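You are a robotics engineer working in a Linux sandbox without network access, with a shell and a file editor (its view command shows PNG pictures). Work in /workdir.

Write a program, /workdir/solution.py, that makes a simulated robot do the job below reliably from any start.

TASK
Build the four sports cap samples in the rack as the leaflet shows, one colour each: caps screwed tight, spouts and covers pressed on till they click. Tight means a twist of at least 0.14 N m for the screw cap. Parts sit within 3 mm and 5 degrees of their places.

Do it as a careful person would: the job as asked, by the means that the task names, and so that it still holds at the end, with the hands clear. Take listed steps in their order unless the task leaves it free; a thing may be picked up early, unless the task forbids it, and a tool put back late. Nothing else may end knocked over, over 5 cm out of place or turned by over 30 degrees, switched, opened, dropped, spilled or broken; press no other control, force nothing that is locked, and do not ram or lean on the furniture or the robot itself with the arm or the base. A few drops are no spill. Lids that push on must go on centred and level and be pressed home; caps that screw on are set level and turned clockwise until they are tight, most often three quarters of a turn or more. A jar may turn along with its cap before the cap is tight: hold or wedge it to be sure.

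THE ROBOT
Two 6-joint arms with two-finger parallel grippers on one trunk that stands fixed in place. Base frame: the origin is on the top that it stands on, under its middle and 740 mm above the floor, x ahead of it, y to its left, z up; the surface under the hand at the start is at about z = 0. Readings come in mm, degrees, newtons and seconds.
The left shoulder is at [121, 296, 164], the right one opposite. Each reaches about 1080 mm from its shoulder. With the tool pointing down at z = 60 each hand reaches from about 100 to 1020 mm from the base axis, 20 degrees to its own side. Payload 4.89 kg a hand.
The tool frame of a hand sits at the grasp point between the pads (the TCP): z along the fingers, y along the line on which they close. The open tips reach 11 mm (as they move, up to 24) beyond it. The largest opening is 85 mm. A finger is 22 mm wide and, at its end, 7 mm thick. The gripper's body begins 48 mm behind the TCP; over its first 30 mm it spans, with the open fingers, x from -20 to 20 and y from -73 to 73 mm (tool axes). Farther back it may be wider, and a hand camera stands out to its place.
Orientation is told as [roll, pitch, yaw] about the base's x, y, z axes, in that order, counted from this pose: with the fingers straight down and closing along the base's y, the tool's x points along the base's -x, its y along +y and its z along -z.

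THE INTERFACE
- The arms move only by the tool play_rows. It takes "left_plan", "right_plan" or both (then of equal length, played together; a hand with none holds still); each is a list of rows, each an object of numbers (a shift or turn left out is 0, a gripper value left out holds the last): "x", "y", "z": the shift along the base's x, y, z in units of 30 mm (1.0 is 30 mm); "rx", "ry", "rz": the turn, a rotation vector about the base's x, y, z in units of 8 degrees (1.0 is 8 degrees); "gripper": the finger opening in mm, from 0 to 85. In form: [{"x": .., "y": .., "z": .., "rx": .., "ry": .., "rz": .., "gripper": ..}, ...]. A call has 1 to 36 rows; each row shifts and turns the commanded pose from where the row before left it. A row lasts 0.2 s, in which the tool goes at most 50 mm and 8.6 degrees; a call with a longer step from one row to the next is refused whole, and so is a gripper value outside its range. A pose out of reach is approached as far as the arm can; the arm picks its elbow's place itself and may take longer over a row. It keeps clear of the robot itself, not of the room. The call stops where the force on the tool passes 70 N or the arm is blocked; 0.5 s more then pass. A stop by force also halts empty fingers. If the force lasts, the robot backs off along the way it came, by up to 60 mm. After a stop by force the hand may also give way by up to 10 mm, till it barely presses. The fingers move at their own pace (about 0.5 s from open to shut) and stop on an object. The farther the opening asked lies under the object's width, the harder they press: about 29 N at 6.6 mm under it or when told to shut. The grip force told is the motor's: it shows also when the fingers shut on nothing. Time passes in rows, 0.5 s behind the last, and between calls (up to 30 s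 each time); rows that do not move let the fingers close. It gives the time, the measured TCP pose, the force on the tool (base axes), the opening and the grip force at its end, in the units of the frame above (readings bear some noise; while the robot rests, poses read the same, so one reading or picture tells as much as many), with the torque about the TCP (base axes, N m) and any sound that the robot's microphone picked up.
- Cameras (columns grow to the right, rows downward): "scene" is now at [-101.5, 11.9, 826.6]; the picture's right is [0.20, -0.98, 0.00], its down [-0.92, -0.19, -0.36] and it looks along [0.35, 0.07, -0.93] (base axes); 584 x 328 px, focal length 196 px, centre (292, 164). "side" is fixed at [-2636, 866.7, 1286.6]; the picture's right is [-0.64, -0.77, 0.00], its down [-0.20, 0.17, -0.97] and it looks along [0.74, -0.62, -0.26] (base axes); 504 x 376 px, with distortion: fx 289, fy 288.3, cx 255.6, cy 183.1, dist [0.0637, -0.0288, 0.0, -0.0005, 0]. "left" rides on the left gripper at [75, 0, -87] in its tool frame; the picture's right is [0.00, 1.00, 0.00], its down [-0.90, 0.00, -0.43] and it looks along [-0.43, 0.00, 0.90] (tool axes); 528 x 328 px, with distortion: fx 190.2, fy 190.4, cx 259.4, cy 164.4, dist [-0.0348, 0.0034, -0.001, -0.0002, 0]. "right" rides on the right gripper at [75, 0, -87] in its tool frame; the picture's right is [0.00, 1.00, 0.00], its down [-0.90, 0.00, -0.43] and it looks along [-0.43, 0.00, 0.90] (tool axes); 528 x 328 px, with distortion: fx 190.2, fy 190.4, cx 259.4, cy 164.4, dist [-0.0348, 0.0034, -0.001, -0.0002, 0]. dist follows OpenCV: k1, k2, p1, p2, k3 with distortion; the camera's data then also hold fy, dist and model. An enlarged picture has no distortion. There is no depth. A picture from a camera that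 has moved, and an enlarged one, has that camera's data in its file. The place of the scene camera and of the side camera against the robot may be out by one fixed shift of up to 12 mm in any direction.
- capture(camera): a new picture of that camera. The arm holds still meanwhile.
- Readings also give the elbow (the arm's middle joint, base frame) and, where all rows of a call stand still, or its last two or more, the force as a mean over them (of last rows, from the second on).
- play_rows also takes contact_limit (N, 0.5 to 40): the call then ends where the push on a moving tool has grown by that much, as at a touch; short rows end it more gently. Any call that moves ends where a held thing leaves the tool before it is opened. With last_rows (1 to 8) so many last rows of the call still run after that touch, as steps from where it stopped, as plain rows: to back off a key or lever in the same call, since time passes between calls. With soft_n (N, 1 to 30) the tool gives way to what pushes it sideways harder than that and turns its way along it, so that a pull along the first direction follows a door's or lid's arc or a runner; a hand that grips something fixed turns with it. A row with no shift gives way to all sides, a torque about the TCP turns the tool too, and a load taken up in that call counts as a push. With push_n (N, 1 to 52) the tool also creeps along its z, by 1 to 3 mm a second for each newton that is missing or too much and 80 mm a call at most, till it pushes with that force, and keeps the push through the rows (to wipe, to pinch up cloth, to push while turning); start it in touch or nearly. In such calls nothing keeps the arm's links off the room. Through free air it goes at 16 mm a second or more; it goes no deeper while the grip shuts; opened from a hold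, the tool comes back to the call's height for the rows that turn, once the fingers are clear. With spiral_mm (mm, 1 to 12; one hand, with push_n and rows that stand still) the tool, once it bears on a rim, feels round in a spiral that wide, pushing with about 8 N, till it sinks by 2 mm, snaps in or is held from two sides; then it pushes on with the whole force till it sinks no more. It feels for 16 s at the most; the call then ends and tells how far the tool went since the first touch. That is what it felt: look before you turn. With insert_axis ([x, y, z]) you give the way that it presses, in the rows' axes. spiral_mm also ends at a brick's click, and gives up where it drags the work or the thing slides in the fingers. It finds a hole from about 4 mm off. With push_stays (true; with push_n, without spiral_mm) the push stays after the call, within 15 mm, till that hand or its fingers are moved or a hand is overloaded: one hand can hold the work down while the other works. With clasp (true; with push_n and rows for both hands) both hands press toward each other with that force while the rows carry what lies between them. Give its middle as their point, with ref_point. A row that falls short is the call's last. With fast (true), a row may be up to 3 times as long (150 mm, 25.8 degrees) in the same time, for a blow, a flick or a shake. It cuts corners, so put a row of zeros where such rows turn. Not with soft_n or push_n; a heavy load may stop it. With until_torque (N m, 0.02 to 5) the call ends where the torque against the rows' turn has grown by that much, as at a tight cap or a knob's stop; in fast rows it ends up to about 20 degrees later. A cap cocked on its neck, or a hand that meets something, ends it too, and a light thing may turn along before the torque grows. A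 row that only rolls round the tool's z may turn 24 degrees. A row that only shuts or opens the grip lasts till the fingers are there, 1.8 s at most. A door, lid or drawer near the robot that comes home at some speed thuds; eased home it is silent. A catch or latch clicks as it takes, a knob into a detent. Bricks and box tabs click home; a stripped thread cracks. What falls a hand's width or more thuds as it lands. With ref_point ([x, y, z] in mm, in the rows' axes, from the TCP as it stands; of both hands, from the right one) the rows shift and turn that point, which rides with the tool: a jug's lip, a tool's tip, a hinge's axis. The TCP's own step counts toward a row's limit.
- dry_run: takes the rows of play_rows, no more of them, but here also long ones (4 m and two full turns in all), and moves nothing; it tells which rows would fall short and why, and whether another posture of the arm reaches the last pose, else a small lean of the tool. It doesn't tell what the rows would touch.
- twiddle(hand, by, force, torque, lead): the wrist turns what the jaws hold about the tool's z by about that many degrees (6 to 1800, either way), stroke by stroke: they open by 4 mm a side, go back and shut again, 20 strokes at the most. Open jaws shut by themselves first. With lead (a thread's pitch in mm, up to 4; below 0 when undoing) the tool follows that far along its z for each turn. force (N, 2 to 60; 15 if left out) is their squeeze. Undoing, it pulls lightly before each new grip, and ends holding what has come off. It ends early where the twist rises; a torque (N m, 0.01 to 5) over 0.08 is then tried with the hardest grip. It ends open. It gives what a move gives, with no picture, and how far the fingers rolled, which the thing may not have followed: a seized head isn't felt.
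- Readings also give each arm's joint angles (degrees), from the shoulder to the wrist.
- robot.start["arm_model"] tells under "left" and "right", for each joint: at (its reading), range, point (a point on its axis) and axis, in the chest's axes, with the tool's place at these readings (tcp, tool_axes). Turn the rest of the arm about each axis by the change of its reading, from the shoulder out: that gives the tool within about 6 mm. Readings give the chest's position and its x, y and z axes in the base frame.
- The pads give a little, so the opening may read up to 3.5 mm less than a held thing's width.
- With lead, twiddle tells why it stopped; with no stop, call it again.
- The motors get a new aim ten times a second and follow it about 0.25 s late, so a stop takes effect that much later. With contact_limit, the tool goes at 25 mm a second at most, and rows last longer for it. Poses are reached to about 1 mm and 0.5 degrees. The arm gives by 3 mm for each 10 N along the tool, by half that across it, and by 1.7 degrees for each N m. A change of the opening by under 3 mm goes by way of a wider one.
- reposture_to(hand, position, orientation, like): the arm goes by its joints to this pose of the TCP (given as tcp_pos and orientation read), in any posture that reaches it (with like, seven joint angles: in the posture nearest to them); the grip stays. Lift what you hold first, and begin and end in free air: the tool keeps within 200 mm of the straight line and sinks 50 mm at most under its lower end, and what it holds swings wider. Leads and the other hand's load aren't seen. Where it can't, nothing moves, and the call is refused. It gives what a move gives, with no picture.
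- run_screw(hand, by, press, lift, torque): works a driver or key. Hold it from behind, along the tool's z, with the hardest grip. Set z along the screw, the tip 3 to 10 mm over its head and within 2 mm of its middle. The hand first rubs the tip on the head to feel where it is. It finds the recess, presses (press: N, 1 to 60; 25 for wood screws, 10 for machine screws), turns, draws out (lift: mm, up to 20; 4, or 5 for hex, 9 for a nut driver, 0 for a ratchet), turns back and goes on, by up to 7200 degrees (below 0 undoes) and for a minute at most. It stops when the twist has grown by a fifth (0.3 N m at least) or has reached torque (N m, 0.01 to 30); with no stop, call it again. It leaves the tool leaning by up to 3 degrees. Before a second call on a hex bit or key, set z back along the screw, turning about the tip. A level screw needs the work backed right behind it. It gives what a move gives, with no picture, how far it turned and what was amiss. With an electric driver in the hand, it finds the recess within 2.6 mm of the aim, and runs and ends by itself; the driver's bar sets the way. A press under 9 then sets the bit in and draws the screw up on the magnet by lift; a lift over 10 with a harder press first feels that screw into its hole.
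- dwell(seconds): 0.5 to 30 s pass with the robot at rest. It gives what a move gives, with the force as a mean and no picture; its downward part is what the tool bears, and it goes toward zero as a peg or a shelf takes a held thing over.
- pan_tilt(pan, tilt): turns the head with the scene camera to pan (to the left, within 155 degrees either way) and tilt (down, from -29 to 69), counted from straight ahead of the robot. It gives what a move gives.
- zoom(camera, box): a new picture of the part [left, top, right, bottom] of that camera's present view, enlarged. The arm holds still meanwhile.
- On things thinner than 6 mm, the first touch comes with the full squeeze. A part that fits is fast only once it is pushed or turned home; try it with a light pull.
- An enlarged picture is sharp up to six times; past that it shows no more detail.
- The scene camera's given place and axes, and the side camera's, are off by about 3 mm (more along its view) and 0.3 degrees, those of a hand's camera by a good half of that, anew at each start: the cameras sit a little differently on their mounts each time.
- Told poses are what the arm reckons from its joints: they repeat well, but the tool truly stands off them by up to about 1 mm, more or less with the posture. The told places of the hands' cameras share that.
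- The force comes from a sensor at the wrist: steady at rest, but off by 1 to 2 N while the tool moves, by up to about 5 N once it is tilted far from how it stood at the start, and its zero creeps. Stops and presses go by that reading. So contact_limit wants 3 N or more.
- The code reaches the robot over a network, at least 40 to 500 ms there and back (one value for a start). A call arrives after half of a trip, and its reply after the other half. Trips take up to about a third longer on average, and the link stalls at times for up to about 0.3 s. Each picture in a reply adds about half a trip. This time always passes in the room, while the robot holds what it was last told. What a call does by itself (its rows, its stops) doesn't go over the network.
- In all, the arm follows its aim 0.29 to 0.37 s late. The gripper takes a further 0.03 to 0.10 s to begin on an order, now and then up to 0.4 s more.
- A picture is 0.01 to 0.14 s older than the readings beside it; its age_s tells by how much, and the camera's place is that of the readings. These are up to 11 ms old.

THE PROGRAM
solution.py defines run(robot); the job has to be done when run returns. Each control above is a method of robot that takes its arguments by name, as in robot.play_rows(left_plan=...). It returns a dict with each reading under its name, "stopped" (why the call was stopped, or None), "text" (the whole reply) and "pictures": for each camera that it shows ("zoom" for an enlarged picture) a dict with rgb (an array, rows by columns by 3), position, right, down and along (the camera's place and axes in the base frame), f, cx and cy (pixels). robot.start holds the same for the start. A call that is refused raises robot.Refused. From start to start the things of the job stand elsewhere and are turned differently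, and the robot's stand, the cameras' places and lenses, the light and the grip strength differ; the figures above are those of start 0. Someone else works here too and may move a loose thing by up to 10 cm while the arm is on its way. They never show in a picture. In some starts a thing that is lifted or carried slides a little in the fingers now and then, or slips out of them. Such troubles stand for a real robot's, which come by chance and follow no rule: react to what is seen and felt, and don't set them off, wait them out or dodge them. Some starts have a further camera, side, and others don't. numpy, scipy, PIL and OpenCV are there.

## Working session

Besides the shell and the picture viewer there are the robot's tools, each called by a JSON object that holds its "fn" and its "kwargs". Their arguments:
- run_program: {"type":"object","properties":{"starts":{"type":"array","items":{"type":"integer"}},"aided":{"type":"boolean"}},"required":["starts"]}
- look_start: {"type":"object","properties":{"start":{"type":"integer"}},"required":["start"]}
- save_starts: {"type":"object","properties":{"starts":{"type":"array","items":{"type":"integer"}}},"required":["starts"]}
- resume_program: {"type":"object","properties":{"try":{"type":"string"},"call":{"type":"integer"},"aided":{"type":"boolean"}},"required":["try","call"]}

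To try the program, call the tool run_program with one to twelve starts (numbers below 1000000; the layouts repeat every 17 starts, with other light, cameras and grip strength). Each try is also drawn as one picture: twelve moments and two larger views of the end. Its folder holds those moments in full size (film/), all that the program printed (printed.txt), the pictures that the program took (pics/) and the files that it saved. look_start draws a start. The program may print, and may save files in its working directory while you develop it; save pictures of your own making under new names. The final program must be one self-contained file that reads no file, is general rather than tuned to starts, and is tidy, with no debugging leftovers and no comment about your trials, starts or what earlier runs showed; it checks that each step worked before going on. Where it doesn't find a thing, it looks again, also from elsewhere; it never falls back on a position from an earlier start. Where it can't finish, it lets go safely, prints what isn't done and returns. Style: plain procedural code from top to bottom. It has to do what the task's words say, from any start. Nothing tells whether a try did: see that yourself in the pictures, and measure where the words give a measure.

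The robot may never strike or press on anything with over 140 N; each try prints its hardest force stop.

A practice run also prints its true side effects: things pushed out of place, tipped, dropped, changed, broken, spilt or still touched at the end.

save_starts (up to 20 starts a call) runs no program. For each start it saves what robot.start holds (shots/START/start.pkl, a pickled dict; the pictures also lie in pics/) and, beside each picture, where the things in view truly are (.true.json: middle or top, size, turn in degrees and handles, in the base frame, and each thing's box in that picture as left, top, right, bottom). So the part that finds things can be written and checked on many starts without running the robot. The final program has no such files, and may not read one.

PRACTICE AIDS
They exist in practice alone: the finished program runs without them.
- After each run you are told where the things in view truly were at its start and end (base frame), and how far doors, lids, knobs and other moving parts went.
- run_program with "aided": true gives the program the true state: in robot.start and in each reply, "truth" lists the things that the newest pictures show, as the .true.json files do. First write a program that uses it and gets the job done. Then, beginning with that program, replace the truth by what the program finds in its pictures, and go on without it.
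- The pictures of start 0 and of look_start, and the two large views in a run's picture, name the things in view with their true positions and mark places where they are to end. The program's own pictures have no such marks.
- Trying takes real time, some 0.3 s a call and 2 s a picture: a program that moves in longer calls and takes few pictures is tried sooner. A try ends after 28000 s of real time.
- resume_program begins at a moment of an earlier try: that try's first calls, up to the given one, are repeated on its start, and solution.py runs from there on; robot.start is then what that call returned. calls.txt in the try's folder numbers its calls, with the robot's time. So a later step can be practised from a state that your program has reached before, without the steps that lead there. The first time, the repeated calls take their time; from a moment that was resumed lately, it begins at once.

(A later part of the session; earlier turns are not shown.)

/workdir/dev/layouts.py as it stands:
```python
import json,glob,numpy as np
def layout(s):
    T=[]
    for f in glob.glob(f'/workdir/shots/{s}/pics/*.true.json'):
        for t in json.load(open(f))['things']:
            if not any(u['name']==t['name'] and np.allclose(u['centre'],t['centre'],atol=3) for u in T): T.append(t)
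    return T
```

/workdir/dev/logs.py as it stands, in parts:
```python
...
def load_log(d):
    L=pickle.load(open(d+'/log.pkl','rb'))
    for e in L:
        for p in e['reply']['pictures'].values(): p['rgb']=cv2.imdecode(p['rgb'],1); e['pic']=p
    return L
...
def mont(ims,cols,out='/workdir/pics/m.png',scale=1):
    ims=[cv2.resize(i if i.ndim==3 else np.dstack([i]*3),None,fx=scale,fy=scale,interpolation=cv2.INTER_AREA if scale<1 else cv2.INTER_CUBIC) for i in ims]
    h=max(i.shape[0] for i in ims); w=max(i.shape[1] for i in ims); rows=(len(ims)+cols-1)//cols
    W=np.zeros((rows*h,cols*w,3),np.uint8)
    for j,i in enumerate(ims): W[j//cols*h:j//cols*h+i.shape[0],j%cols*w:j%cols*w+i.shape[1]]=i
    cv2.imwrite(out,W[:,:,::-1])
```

```bash
cd /workdir && cat src/30_picture.py && cat dev/vis.py dev/logs.py dev/rec.py dev/e18.py
```

```text
# ---------------------------------------------------------------- pictures and edge fitting

def camera_at(tcp, axes, mount):
    """Place and axes (right, down, along) of a hand camera; mount holds its place and turn in tool axes."""
    return tcp + axes @ mount[:3], axes @ Rotation.from_rotvec(mount[3:], degrees=True).as_matrix()


def prepare(hand, reply):
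    """A picture with its camera, a colour label for each pixel and the image gradients."""
    rgb = np.asarray(reply["rgb"], np.float32)
    picture = {"hand": hand, "tool": pose_of(hand), "f": reply["f"], "size": np.array(rgb.shape[1::-1]),
               "centre": np.array([reply["cx"], reply["cy"]]) - 0.5}
    picture["eye"], picture["axes"] = camera_at(*picture["tool"], state["mount"][hand])
    robot = MAST + [part for h in HANDS for part in arm_capsules(h, joints_of(h), opening_of(h))]
    centres, radii, _ = beads(robot)
    apart = np.linalg.norm(centres - picture["eye"], axis=1) > radii + 22
    picture["robot"] = centres[apart], radii[apart]

    smooth = cv2.GaussianBlur(rgb, (0, 0), 0.9)
    logs = np.log(smooth + 12)
    chroma = logs[..., [0, 2]] - logs[..., [1]]
    greenish = (np.abs(chroma.sum(2) + 0.33) < 0.18) & (np.abs(chroma[..., 0] - chroma[..., 1]) < 0.45)
    chroma -= np.median(chroma[greenish], axis=0) if greenish.mean() > 0.02 else (-0.15, -0.14)
    shades = np.array(list(SHADES.values()), np.float32)
    picture["label"] = ((chroma[:, :, None] - shades) ** 2).sum(3).argmin(2)
    picture["light"] = smooth.mean(2)

    scale = cv2.blur(picture["light"], (9, 9))[..., None] + 40
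    gx, gy = (cv2.Sobel(smooth, cv2.CV_32F, *way) / 8 / scale for way in ((1, 0), (0, 1)))
    picture["slopes"] = np.dstack([(gx * gx).sum(2), 2 * (gx * gy).sum(2), (gy * gy).sum(2)])
    return picture


def project(picture, points):
    seen = (np.asarray(points, float) - picture["eye"]) @ picture["axes"]
    return picture["centre"] + picture["f"] * seen[..., :2] / np.maximum(seen[..., 2:], 1.0)


def at_height(picture, pixels, z):
    flat = (np.asarray(pixels, float) - picture["centre"]) / picture["f"]
    rays = flat @ picture["axes"][:, :2].T + picture["axes"][:, 2]
    return picture["eye"] + rays * (z - picture["eye"][2]) / rays[..., 2:]


def in_frame(picture, pixels, border=2):
    return ((pixels > border) & (pixels < picture["size"] - 1 - border)).all(-1)


def sample(image, pixels):
    """The image's values at the pixels nearest to these places."""
    index = np.clip(np.rint(pixels), 0, np.array(image.shape[1::-1]) - 1).astype(int)
    return image[index[..., 1], index[..., 0]]


def hidden(eye, points, spheres):
    """Which points lie behind one of the spheres (centres, radii), seen from the eye."""
    rays = (points - eye).astype(np.float32)
    reach = np.linalg.norm(rays, axis=1, keepdims=True)
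    centres = (spheres[0] - eye).astype(np.float32)
    along = (rays / reach) @ centres.T
    nearest = np.clip(along, 0, reach)
    return ((centres ** 2).sum(1) - nearest * (2 * along - nearest) < spheres[1] ** 2).any(1)


def frame_of(axis, toward):
    first = np.cross(np.cross(axis, toward), axis)
    first = unit(first if np.linalg.norm(first) > 1e-6 else np.cross(axis, [0.6, 0.8, 0.1]))
    return first, np.cross(axis, first)


def circle(centre, first, second, radius, count):
    """Points on a circle and its direction at each of them."""
    angles = np.linspace(0, 2 * np.pi, count, endpoint=False)[:, None]
    return (centre + radius * (np.cos(angles) * first + np.sin(angles) * second),
            np.cos(angles) * second - np.sin(angles) * first)


def stroke(a, b, count):
    return a + (b - a) * (np.arange(count)[:, None] + 0.5) / count, np.tile(unit(b - a), (count, 1))


def is_inside(kind, foot, axis, points, shrink=0.0):
    heights, radii = np.array(PROFILE[kind], float).T
    height = (points - foot) @ axis
    radius = np.linalg.norm(points - foot - height[..., None] * axis, axis=-1)
    limit = np.interp(height, heights + 1e-3 * np.arange(len(heights)), radii, left=0, right=0)
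    return (radius < limit - shrink) & (height < heights[-1] - shrink) & (height > shrink)


def part_edges(kind, foot, axis, eye):
    """A part's rims and side contours as points, directions and whether the part leaves them in sight."""
    first, second = frame_of(axis, eye - foot)
    pieces = [circle(foot + height * axis, first, second, radius, int(16 + 2.5 * radius))
              for height, radius in RIMS[kind]]
    real = [np.ones(len(points), bool) for points, _ in pieces]
    away, above = (eye - foot) @ first, (eye - foot) @ axis
    for (h0, r0), (h1, r1) in zip(PROFILE[kind], PROFILE[kind][1:]):
        for side in (-1, 1) if h1 > h0 else ():
            cosine = (r0 + (above - h0) * (r1 - r0) / (h1 - h0)) / max(away, 1e-3)
            turn = side * np.arccos(np.clip(cosine, -1, 1))
            out = np.cos(turn) * first + np.sin(turn) * second
            count = int(np.ceil(np.hypot(h1 - h0, r1 - r0) / 1.7))
            pieces.append(stroke(foot + h0 * axis + r0 * out, foot + h1 * axis + r1 * out, count))
            real.append(np.full(count, abs(cosine) < 0.97))
    points, directions = (np.concatenate(column) for column in zip(*pieces))
    rays = points[:, None] + unit(eye - points)[:, None] * (1.2 * 1.4 ** np.arange(13))[:, None]
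    return points, directions, np.concatenate(real) & ~is_inside(kind, foot, axis, rays, 0.1).any(1)


def on_rack(rack, x, y=0.0, z=0.0):
    """A point given in the rack's own axes; rack is (x, y, yaw)."""
    return np.array([rack[0], rack[1], z]) + x * heading(rack[2]) + y * heading(rack[2] + 90)


def rack_edges(rack):
    """The outline of the rack's top, its holes and its tags."""
    pieces, top = [], RACK_SIZE[2]
    for x, y, size in [(0, 0, RACK_SIZE[:2])] + [(x, TAG_SIDE, TAG_SIZE) for x in HOLES]:
        corners = [on_rack(rack, x + size[0] * a / 2, y + size[1] * b / 2, top)
                   for a, b in ((-1, -1), (1, -1), (1, 1), (-1, 1), (-1, -1))]
        pieces += [stroke(a, b, int(3 + size[i % 2] / 5)) for i, (a, b) in enumerate(zip(corners, corners[1:]))]
    pieces += [circle(on_rack(rack, x, 0, top), heading(rack[2]), heading(rack[2] + 90), HOLE_RADIUS, 28)
               for x in HOLES]
    points, directions = (np.concatenate(column) for column in zip(*pieces))
    return points, directions, np.ones(len(points), bool)


def edge_strength(picture, pixels, normals):
    """How strongly the picture changes across edges with these normals."""
    weights = np.stack([normals[:, 0] ** 2, normals[:, 0] * normals[:, 1], normals[:, 1] ** 2], 1)
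    grid = pixels.astype(np.float32)
    slopes = cv2.remap(picture["slopes"], grid[..., 0], grid[..., 1], cv2.INTER_LINEAR)
    return np.sqrt(np.maximum((slopes * weights).sum(2), 0))


def linearise(model, values, spread):
    """For each picture: the model's visible edge pixels, their normals and how they move with each value."""
    views = model(values)
    moved = [model(values + 0.01 * step) for step in np.diag(spread)]
    for i, (picture, points, directions, visible) in enumerate(views):
        pixels = project(picture, points)
        visible = visible & in_frame(picture, pixels, 4) & ~hidden(picture["eye"], points, picture["robot"])
        if visible.any():
            along = unit(project(picture, points + 0.1 * directions) - pixels)
            shifts = np.stack([project(*view[i][:2]) - pixels for view in moved], 1) / 0.01
            yield picture, pixels[visible], along[visible] @ [[0, 1], [-1, 0]], shifts[visible]


def fit_edges(model, guess, spread, search=0):
    """Fit values so that the model's edges lie on those in the pictures.

    model(values) gives (picture, points, directions, visible) for each picture. The first `search` values
    are looked for all over their spread. Gives the values and the share of the edge points that were met.
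    """
    guess, spread = np.array(guess, float), np.array(spread, float)
    values = guess.copy()
    if search:
        steps = np.linspace(-1, 1, {1: 61, 2: 45}.get(search, 17))
        trials = np.stack(np.meshgrid(*[steps] * search), -1).reshape(-1, search)
        votes = np.zeros(len(trials))
        for picture, pixels, normals, shifts in linearise(model, values, spread):
            strength = edge_strength(picture, pixels + np.einsum("tv,pvx->tpx", trials, shifts[:, :search]), normals)
            votes += (strength / (strength + 0.03)).sum(1)
        values[:search] += trials[np.argmax(votes)] * spread[:search]
    met = 0.0
    for window in (4.0, 3.0, 2.0, 1.5, 1.5):
        offsets = np.linspace(-window - 1, window + 1, int(8 * window + 9))
        rows, errors, weights = [], [], []
        for picture, pixels, normals, shifts in linearise(model, values, spread):
            strength = edge_strength(picture, pixels + offsets[:, None, None] * normals, normals)
            strength = ndimage.gaussian_filter1d(strength, 1.6, axis=0, mode="nearest")
            peaks = (strength[1:-1] >= strength[:-2]) & (strength[1:-1] > strength[2:])
            best = 1 + np.argmax(peaks * strength[1:-1] * np.exp(-0.5 * (offsets[1:-1, None] / window) ** 2), 0)
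            before, peak, after = (strength[best + k, np.arange(len(best))] for k in (-1, 0, 1))
            errors.append(offsets[best] + 0.125 * (after - before) / np.maximum(2 * peak - before - after, 1e-6))
            weights.append(peaks.any(0) * np.clip(peak / 0.012 - 0.5, 0, 1))
            rows.append(np.einsum("pvx,px->pv", shifts, normals))
        if sum(map(len, rows)) < 12:
            return guess, 0.0
        rows, errors, weights = np.concatenate(rows), np.concatenate(errors), np.concatenate(weights)
        step = np.zeros(len(values))
        for width in (1.5 * window, window, 0.7 * window):
            trust = weights * np.maximum(1 - ((errors - rows @ step) / width) ** 2, 0) ** 2
            step = np.linalg.solve((rows.T * trust) @ rows + np.eye(len(values)),
                                   (rows.T * trust) @ errors + (guess - values) / spread)
        values += step * spread
        met = float(np.mean(weights * (np.abs(errors - rows @ step) < 0.9)))
    return values, met
import sys; sys.path.insert(0,'/workdir/dev')
from logs import *
import os
for f in sorted(os.listdir('/workdir/src')):
    if f.endswith('.py'): exec(compile(open('/workdir/src/'+f).read(),f,'exec'))
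NOM=np.r_[75,0,-87,Rotation.from_matrix(np.array([[0,1,0],[-0.9028,0,-0.4301],[-0.4301,0,0.9028]]).T).as_rotvec(degrees=True)]
state['mount']={h:NOM.copy() for h in HANDS}
def P(e):
    state['readings']=e['readings']; p=prepare(e['hand'],e['pic']); p['rgb']=e['pic']['rgb']; p['truth']=e['reply'].get('truth'); return p
def overlay(pic,edges,scale=2,im=None,col=(255,0,255)):
    if im is None: im=cv2.resize(pic['rgb'],None,fx=scale,fy=scale,interpolation=cv2.INTER_CUBIC)
    pts,_,vis=edges; px=project(pic,pts); vis=vis&~hidden(pic['eye'],pts,pic['robot'])
    for x,y in (px[vis]+.5)*scale-.5: cv2.circle(im,(int(x*8),int(y*8)),7,col,-1,cv2.LINE_AA,3)
    return im
def crop(im,pic,P3,r,scale):
    x,y=((project(pic,P3)+.5)*scale).astype(int); im=cv2.copyMakeBorder(im,r,r,r,r,0); return im[y:y+2*r,x:x+2*r]
import pickle,cv2,numpy as np,glob,sys
sys.path.insert(0,'/workdir/dev')
from layouts import layout
def load_log(d):
    L=pickle.load(open(d+'/log.pkl','rb'))
    for e in L:
        for p in e['reply']['pictures'].values(): p['rgb']=cv2.imdecode(p['rgb'],1); e['pic']=p
    return L
def all_truth(L,s):
    T=layout(s%17)
    for e in L:
        for t in e['reply'].get('truth',[]):
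            if not any(u['name']==t['name'] and np.allclose(u['centre'],t['centre'],atol=4) for u in T): T.append(t)
    return T
def mont(ims,cols,out='/workdir/pics/m.png',scale=1):
    ims=[cv2.resize(i if i.ndim==3 else np.dstack([i]*3),None,fx=scale,fy=scale,interpolation=cv2.INTER_AREA if scale<1 else cv2.INTER_CUBIC) for i in ims]
    h=max(i.shape[0] for i in ims); w=max(i.shape[1] for i in ims); rows=(len(ims)+cols-1)//cols
    W=np.zeros((rows*h,cols*w,3),np.uint8)
    for j,i in enumerate(ims): W[j//cols*h:j//cols*h+i.shape[0],j%cols*w:j%cols*w+i.shape[1]]=i
    cv2.imwrite(out,W[:,:,::-1])

# ---- dev recorder
import pickle,time
LOG=[]
_order=order
def order(name,**k):
    r=_order(name,**k)
    if name in('zoom','capture'):
        import inspect
        tag=[f.function for f in inspect.stack()[1:6]]
        LOG.append(dict(tag=tag,note=state.get('note'),hand=k.get('camera'),box=k.get('box'),reply=r,readings={a:b for a,b in state['readings'].items() if a not in('pictures','text','truth')}))
    if 'truth' in r: state['truth']=r['truth']
    return r
def dump():
    for e in LOG:
        for p in e['reply']['pictures'].values(): p['rgb']=cv2.imencode('.png',np.asarray(p['rgb']))[1]
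    pickle.dump(LOG,open('log.pkl','wb'))
def scene_for(hand, floor=0):
    boxes=[WALL]+list(state['boxes'].values())
    o=other(hand)
    return dict(floor=floor,capsules=MAST,boxes=boxes,arm=arm_capsules(o,joints_of(o),opening_of(o)))
def use(hand):
    if np.abs(joints_of(other(hand))-PARKED).max()>5: travel(other(hand),PARKED)
def zoom_at(h,P,mag):
    p,R=pose_of(h); CAM=np.array([75,0,-87.]); CR=np.array([[0,1,0],[-0.903,0,-0.43],[-0.43,0,0.903]])
    c=CR@(R.T@(np.asarray(P)-p)-CAM); u=259.4+190.2*c[0]/c[2]; v=164.4+190.4*c[1]/c[2]
    w,hh=264/mag,164/mag
    return order('zoom',camera=h,box=[float(np.clip(u,w,528-w)-w),float(np.clip(v,hh,328-hh)-hh),float(np.clip(u,w,528-w)+w),float(np.clip(v,hh,328-hh)+hh)])['pictures']['zoom']
def hover(h,P,yaws,back=0):
    A=np.array([tool_axes(y) for y in yaws]); q=inverse(h,P-back*A[:,:,0],A,1); rm=clearance(h,q,85,scene_for(h))
    cost=np.where(rm>8,np.abs((q-joints_of(h))*JOINT_SWEEP).max(1),999); i=np.argmin(cost)
    if cost[i]<999: travel(h,q[i]); must(slide(h,aim_of(h)[0],rest=1)); return True
def run(robot):
    state.update(robot=robot,readings=robot.start,aim={},sounds='',load={'left':[],'right':[]},boxes={},floor=280)
    T={}
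    try:
        for h in HANDS:
            p,A=pose_of(h); must(slide(h,[p[0],p[1],380],step=45))
        for h,x,y,yaw in SURVEYS[0]:
            use(h); travel(h,inverse(h,[x,y,SURVEY_HEIGHT],tool_axes(yaw),1)[0]); state['note']='survey'
            r=order('zoom',camera=h,box=[115,0,405,180]); print(h,state['readings']['clock'])
            for t in r['truth']: T[t['name'],tuple(t['centre'])]=t
        T=list(T.values()); state['floor']=135
        L=([t for t in T+robot.start['truth'] if t['name']=='leaflet']+[dict(yaw=-90,centre=[580,50,0])])[0]; Rl=rot(UP,L['yaw']+90)
        state['boxes']['leaflet']=(np.array([*L['centre'][:2],0])+Rl@[-96+67+45,0,133-23],Rl@rot([0,1,0],27),np.array([50,210,150.]))
        K=[t for t in T if t['name']=='sample rack'][0]; C=np.array([*K['centre'][:2],0])
        P=np.mean([t['centre'] for t in T if t['name']=='preform'],0); P[2]=0
        state['note']='cradle'
        if hover('left',P+[0,0,190],np.arange(0,360,20)): zoom_at('left',P+[0,0,24],2.2)
        for h in ('left','right'):
            use(h); state['note']='rack'
            for d in (0,90,180):
                if hover(h,C+[0,0,220],K['yaw']+90+d+np.array([-15,0,15])): zoom_at(h,C+[0,0,42],2.2)
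        state['note']='part'
        for t in [t for t in T if t['name'] in('screw cap','spout','dust cover')][::3]:
            P=np.array([*t['centre'][:2],0])
            if hover('right',P+[0,0,170],np.arange(0,360,20)): zoom_at('right',P+[0,0,12],4)
    except Trouble as e: print('trouble',e)
    dump()
```

```bash
cd /workdir && cat dev/mock.py dev/layouts.py mont.py && python3 - <<'E'
import sys; sys.path.insert(0,'dev')
from layouts import layout
import json
for t in layout(0): print(json.dumps(t))
E
```

```text
import sys,pickle,runpy,time,numpy as np
sys.path.insert(0,'/workdir/dev')
from layouts import layout
from scipy.spatial.transform import Rotation
class Mock:
    class Refused(Exception): pass
    def __init__(s,n,G):
        s.G=G; s.start=pickle.load(open(f'/workdir/shots/{n}/start.pkl','rb')); s.r=dict(s.start); s.T=layout(n); s.start['truth']=s.T; s.calls=0; s.pics=0
        s.q={h:np.delete(s.r[h+'_joint angles'],2) for h in('left','right')}
        s.p={h:(G['forward'](h,s.q[h])['tcp'][0],G['forward'](h,s.q[h])['axes'][0]) for h in s.q}
    def reply(s,**k):
        r=dict(s.r,stopped=None,truth=s.T,pictures={},**k); s.calls+=1
        for h in s.q:
            r[h+'_tcp_pos']=s.p[h][0].tolist(); r[h+'_orientation']=Rotation.from_matrix(s.p[h][1]@s.G['FINGERS_DOWN']).as_euler('xyz',degrees=True).tolist(); r[h+'_joint angles']=np.insert(s.q[h],2,0).tolist()
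        return r
    def play_rows(s,left_plan=None,right_plan=None,**k):
        for h,plan in(('left',left_plan),('right',right_plan)):
            for row in plan or []:
                d=np.array([row.get(a,0) for a in 'xyz'])*30; w=np.array([row.get('r'+a,0) for a in 'xyz'])*8
                roll=np.linalg.norm(np.cross(w,s.p[h][1][:,2]))<.5
                if np.linalg.norm(d)>50 or np.linalg.norm(w)>(24 if roll else 8.6): raise s.Refused(f'long row {d} {w}')
                p=(s.p[h][0]+d,Rotation.from_rotvec(w,degrees=True).as_matrix()@s.p[h][1])
                s.G['WRIST_BEND']-=11; q=s.G['inverse'](h,*p,np.sign(s.q[h][4]))[0]; s.G['WRIST_BEND']+=11
                if not np.isfinite(q).all() or np.abs(q-s.q[h]).max()>60: print('MOCK jump',h,s.q[h].round(),q.round()); return s.reply(**{'hand out of reach':1})
                s.p[h]=p; s.q[h]=q; s.r['clock']+=.2 if 'contact_limit' not in k else max(.2,np.linalg.norm(d)/25)
                if 'gripper' in row: s.r[h+'_opening']=max(row['gripper'],getattr(s,'width',0))
        s.r['clock']+=.8
        return s.reply()
    def reposture_to(s,hand,position,orientation,like):
        s.q[hand]=np.delete(like,2); f=s.G['forward'](hand,s.q[hand]); s.p[hand]=(f['tcp'][0],f['axes'][0]); s.r['clock']+=1.5; return s.reply()
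    def zoom(s,camera,box):
        s.pics+=1; r=s.reply(); r['pictures']={'zoom':dict(s.start['pictures'][camera])}; return r
    def dwell(s,seconds): s.r['clock']+=seconds; return s.reply()
if __name__=='__main__':
    for n in sys.argv[2:]:
        G={}; exec(compile(open(sys.argv[1]).read(),sys.argv[1],'exec'),G); G['dump']=lambda:None
        m=Mock(int(n),G); t=time.time(); G['run'](m); print('== start',n,'clock %.0f calls %d pics %d cpu %.0f'%(m.r['clock'],m.calls,m.pics,time.time()-t),flush=True)
import json,glob,numpy as np
def layout(s):
    T=[]
    for f in glob.glob(f'/workdir/shots/{s}/pics/*.true.json'):
        for t in json.load(open(f))['things']:
            if not any(u['name']==t['name'] and np.allclose(u['centre'],t['centre'],atol=3) for u in T): T.append(t)
    return T
import sys
from PIL import Image, ImageDraw
def mont(files,out,cols=3,scale=1.0,label=True):
    ims=[Image.open(f).convert('RGB') for f in files]
    ims=[im.resize((int(im.width*scale),int(im.height*scale)),Image.LANCZOS) for im in ims]
    w=max(i.width for i in ims);h=max(i.height for i in ims)
    rows=(len(ims)+cols-1)//cols
    W=Image.new('RGB',(w*cols,h*rows))
    for j,im in enumerate(ims):
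        if label: ImageDraw.Draw(im).text((2,2),files[j].split('/')[-1],fill=(255,0,255))
        W.paste(im,((j%cols)*w,(j//cols)*h))
    W.save(out)
if __name__=='__main__':
    mont(sys.argv[4:],sys.argv[1],int(sys.argv[2]),float(sys.argv[3]))
{"name": "sample rack", "centre": [118.0, 186.0, 21.0], "size": [270.0, 56.0, 42.0], "yaw": -13.0, "tilt": 0, "foot_top_z": [0.0, 42.0], "box": [118, 232, 127, 249]}
{"name": "preform", "centre": [270.0, 347.0, 24.0], "size": [33.0, 33.0, 93.0], "yaw": -105.0, "tilt": 90, "foot_top_z": [6.0, 41.0]}
{"name": "preform", "centre": [296.0, 444.0, 24.0], "size": [33.0, 33.0, 93.0], "yaw": -105.0, "tilt": 90, "foot_top_z": [6.0, 41.0]}
{"name": "preform", "centre": [257.0, 299.0, 24.0], "size": [33.0, 33.0, 93.0], "yaw": -105.0, "tilt": 90, "foot_top_z": [6.0, 41.0]}
{"name": "preform", "centre": [283.0, 396.0, 24.0], "size": [33.0, 33.0, 93.0], "yaw": -105.0, "tilt": 90, "foot_top_z": [6.0, 41.0]}
{"name": "screw cap", "centre": [386.0, -97.0, 17.0], "size": [34.0, 34.0, 34.0], "yaw": 77.0, "tilt": 0, "foot_top_z": [0.0, 34.0]}
{"name": "dust cover", "centre": [272.0, 45.0, 12.0], "size": [28.0, 28.0, 24.0], "yaw": -68.0, "tilt": 0, "foot_top_z": [0.0, 24.0]}
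{"name": "screw cap", "centre": [222.0, -347.0, 17.0], "size": [34.0, 34.0, 34.0], "yaw": -154.0, "tilt": 0, "foot_top_z": [0.0, 34.0]}
{"name": "spout", "centre": [385.0, 58.0, 9.0], "size": [19.0, 19.0, 18.0], "yaw": -61.0, "tilt": 0, "foot_top_z": [0.0, 18.0]}
{"name": "dust cover", "centre": [181.0, -78.0, 12.0], "size": [28.0, 28.0, 24.0], "yaw": -126.0, "tilt": 0, "foot_top_z": [0.0, 24.0]}
{"name": "screw cap", "centre": [257.0, -33.0, 17.0], "size": [34.0, 34.0, 34.0], "yaw": 123.0, "tilt": 0, "foot_top_z": [0.0, 34.0]}
{"name": "spout", "centre": [343.0, 66.0, 9.0], "size": [19.0, 19.0, 18.0], "yaw": 102.0, "tilt": 0, "foot_top_z": [0.0, 18.0]}
{"name": "dust cover", "centre": [44.0, -107.0, 12.0], "size": [28.0, 28.0, 24.0], "yaw": -49.0, "tilt": 0, "foot_top_z": [0.0, 24.0]}
{"name": "screw cap", "centre": [386.0, -232.0, 17.0], "size": [34.0, 34.0, 34.0], "yaw": 17.0, "tilt": 0, "foot_top_z": [0.0, 34.0]}
{"name": "dust cover", "centre": [104.0, -61.0, 12.0], "size": [28.0, 28.0, 24.0], "yaw": -7.0, "tilt": 0, "foot_top_z": [0.0, 24.0]}
{"name": "leaflet", "centre": [596.0, 73.0, 133.0], "size": [420.0, 193.0, 265.0], "yaw": -94.0, "tilt": 0, "foot_top_z": [0.0, 265.0], "box": [94, 196, 143, 228]}
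```

View /workdir/start0/pics/000_scene.png

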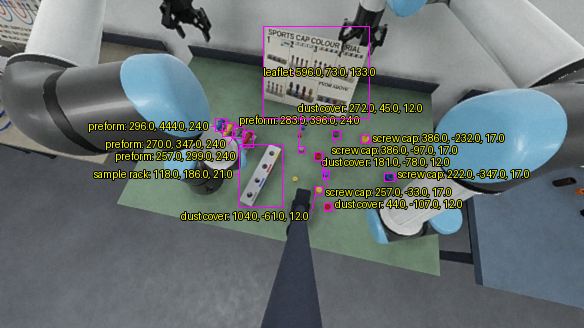

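```bash
cd /workdir && python3 - <<'E'
exec(open('dev/vis.py').read())
L=load_log('runs/026_start3')
print([(e['note'],e['hand'],e['pic']['rgb'].shape,round(e['pic']['f'])) for e in L])
mont([e['pic']['rgb'] for e in L if e['note']=='survey'],3)
E
```

```text
[('survey', 'right', (328, 528, 3), 332), ('survey', 'right', (328, 528, 3), 332), ('survey', 'right', (328, 528, 3), 332), ('survey', 'right', (328, 528, 3), 332), ('survey', 'left', (328, 528, 3), 332), ('survey', 'left', (328, 528, 3), 332), ('rack', 'left', (328, 528, 3), 409), ('rack', 'left', (328, 528, 3), 409), ('rack', 'left', (328, 528, 3), 409), ('rack', 'right', (328, 528, 3), 409), ('rack', 'right', (328, 528, 3), 409), ('rack', 'right', (328, 528, 3), 409), ('part', 'right', (328, 528, 3), 754), ('part', 'right', (328, 528, 3), 755), ('part', 'right', (328, 528, 3), 754), ('part', 'right', (328, 528, 3), 754)]
```

View /workdir/pics/m.png

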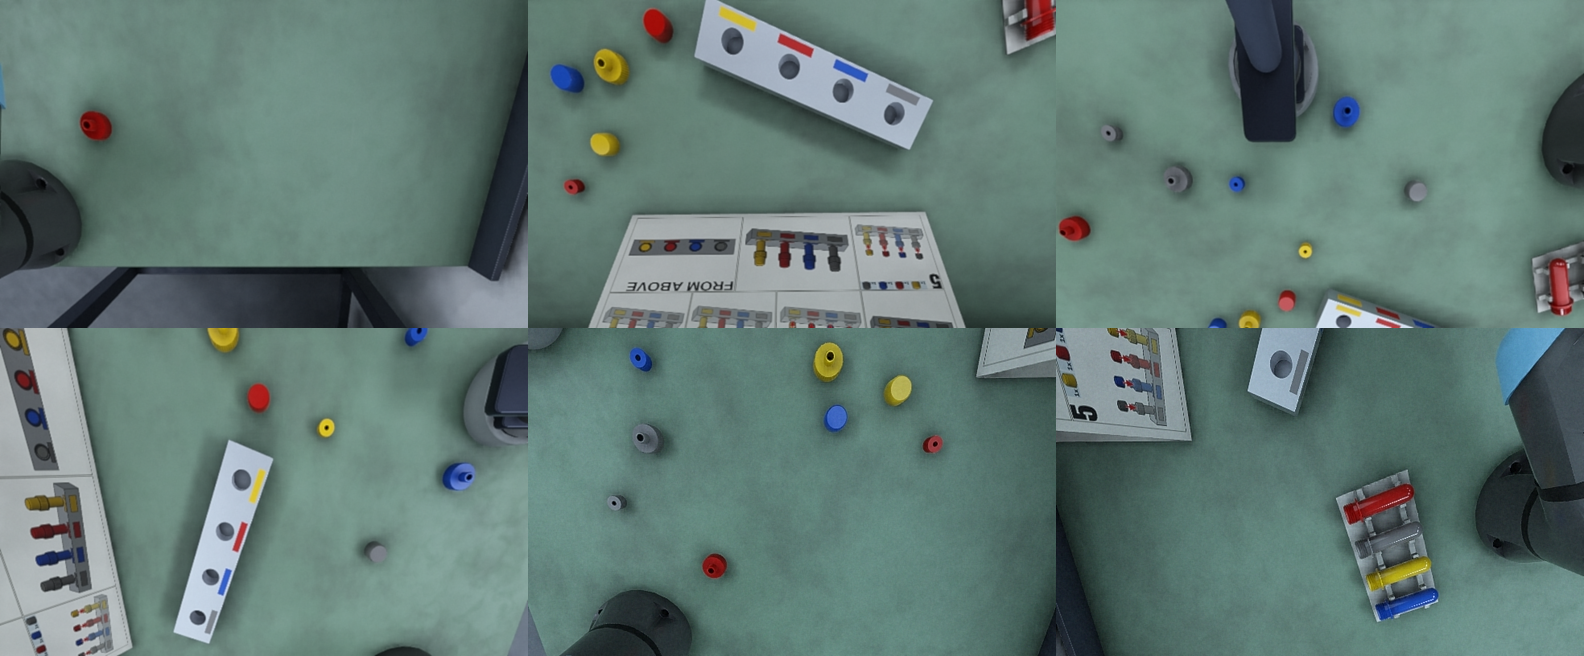

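```bash
cd /workdir && python3 - <<'E'
exec(open('dev/vis.py').read())
ims=[]
for s in (0,2,5,6,7,14,16):
    L=load_log(f'runs/026_start{s}')
    for e in L:
        if e['note']=='cradle': ims.append(e['pic']['rgb'])
L=load_log('runs/026_start0')
ims+= [e['pic']['rgb'] for e in L if e['note']=='part']
mont(ims[:9],3)
print(len(ims))
E
```

```text
8
```

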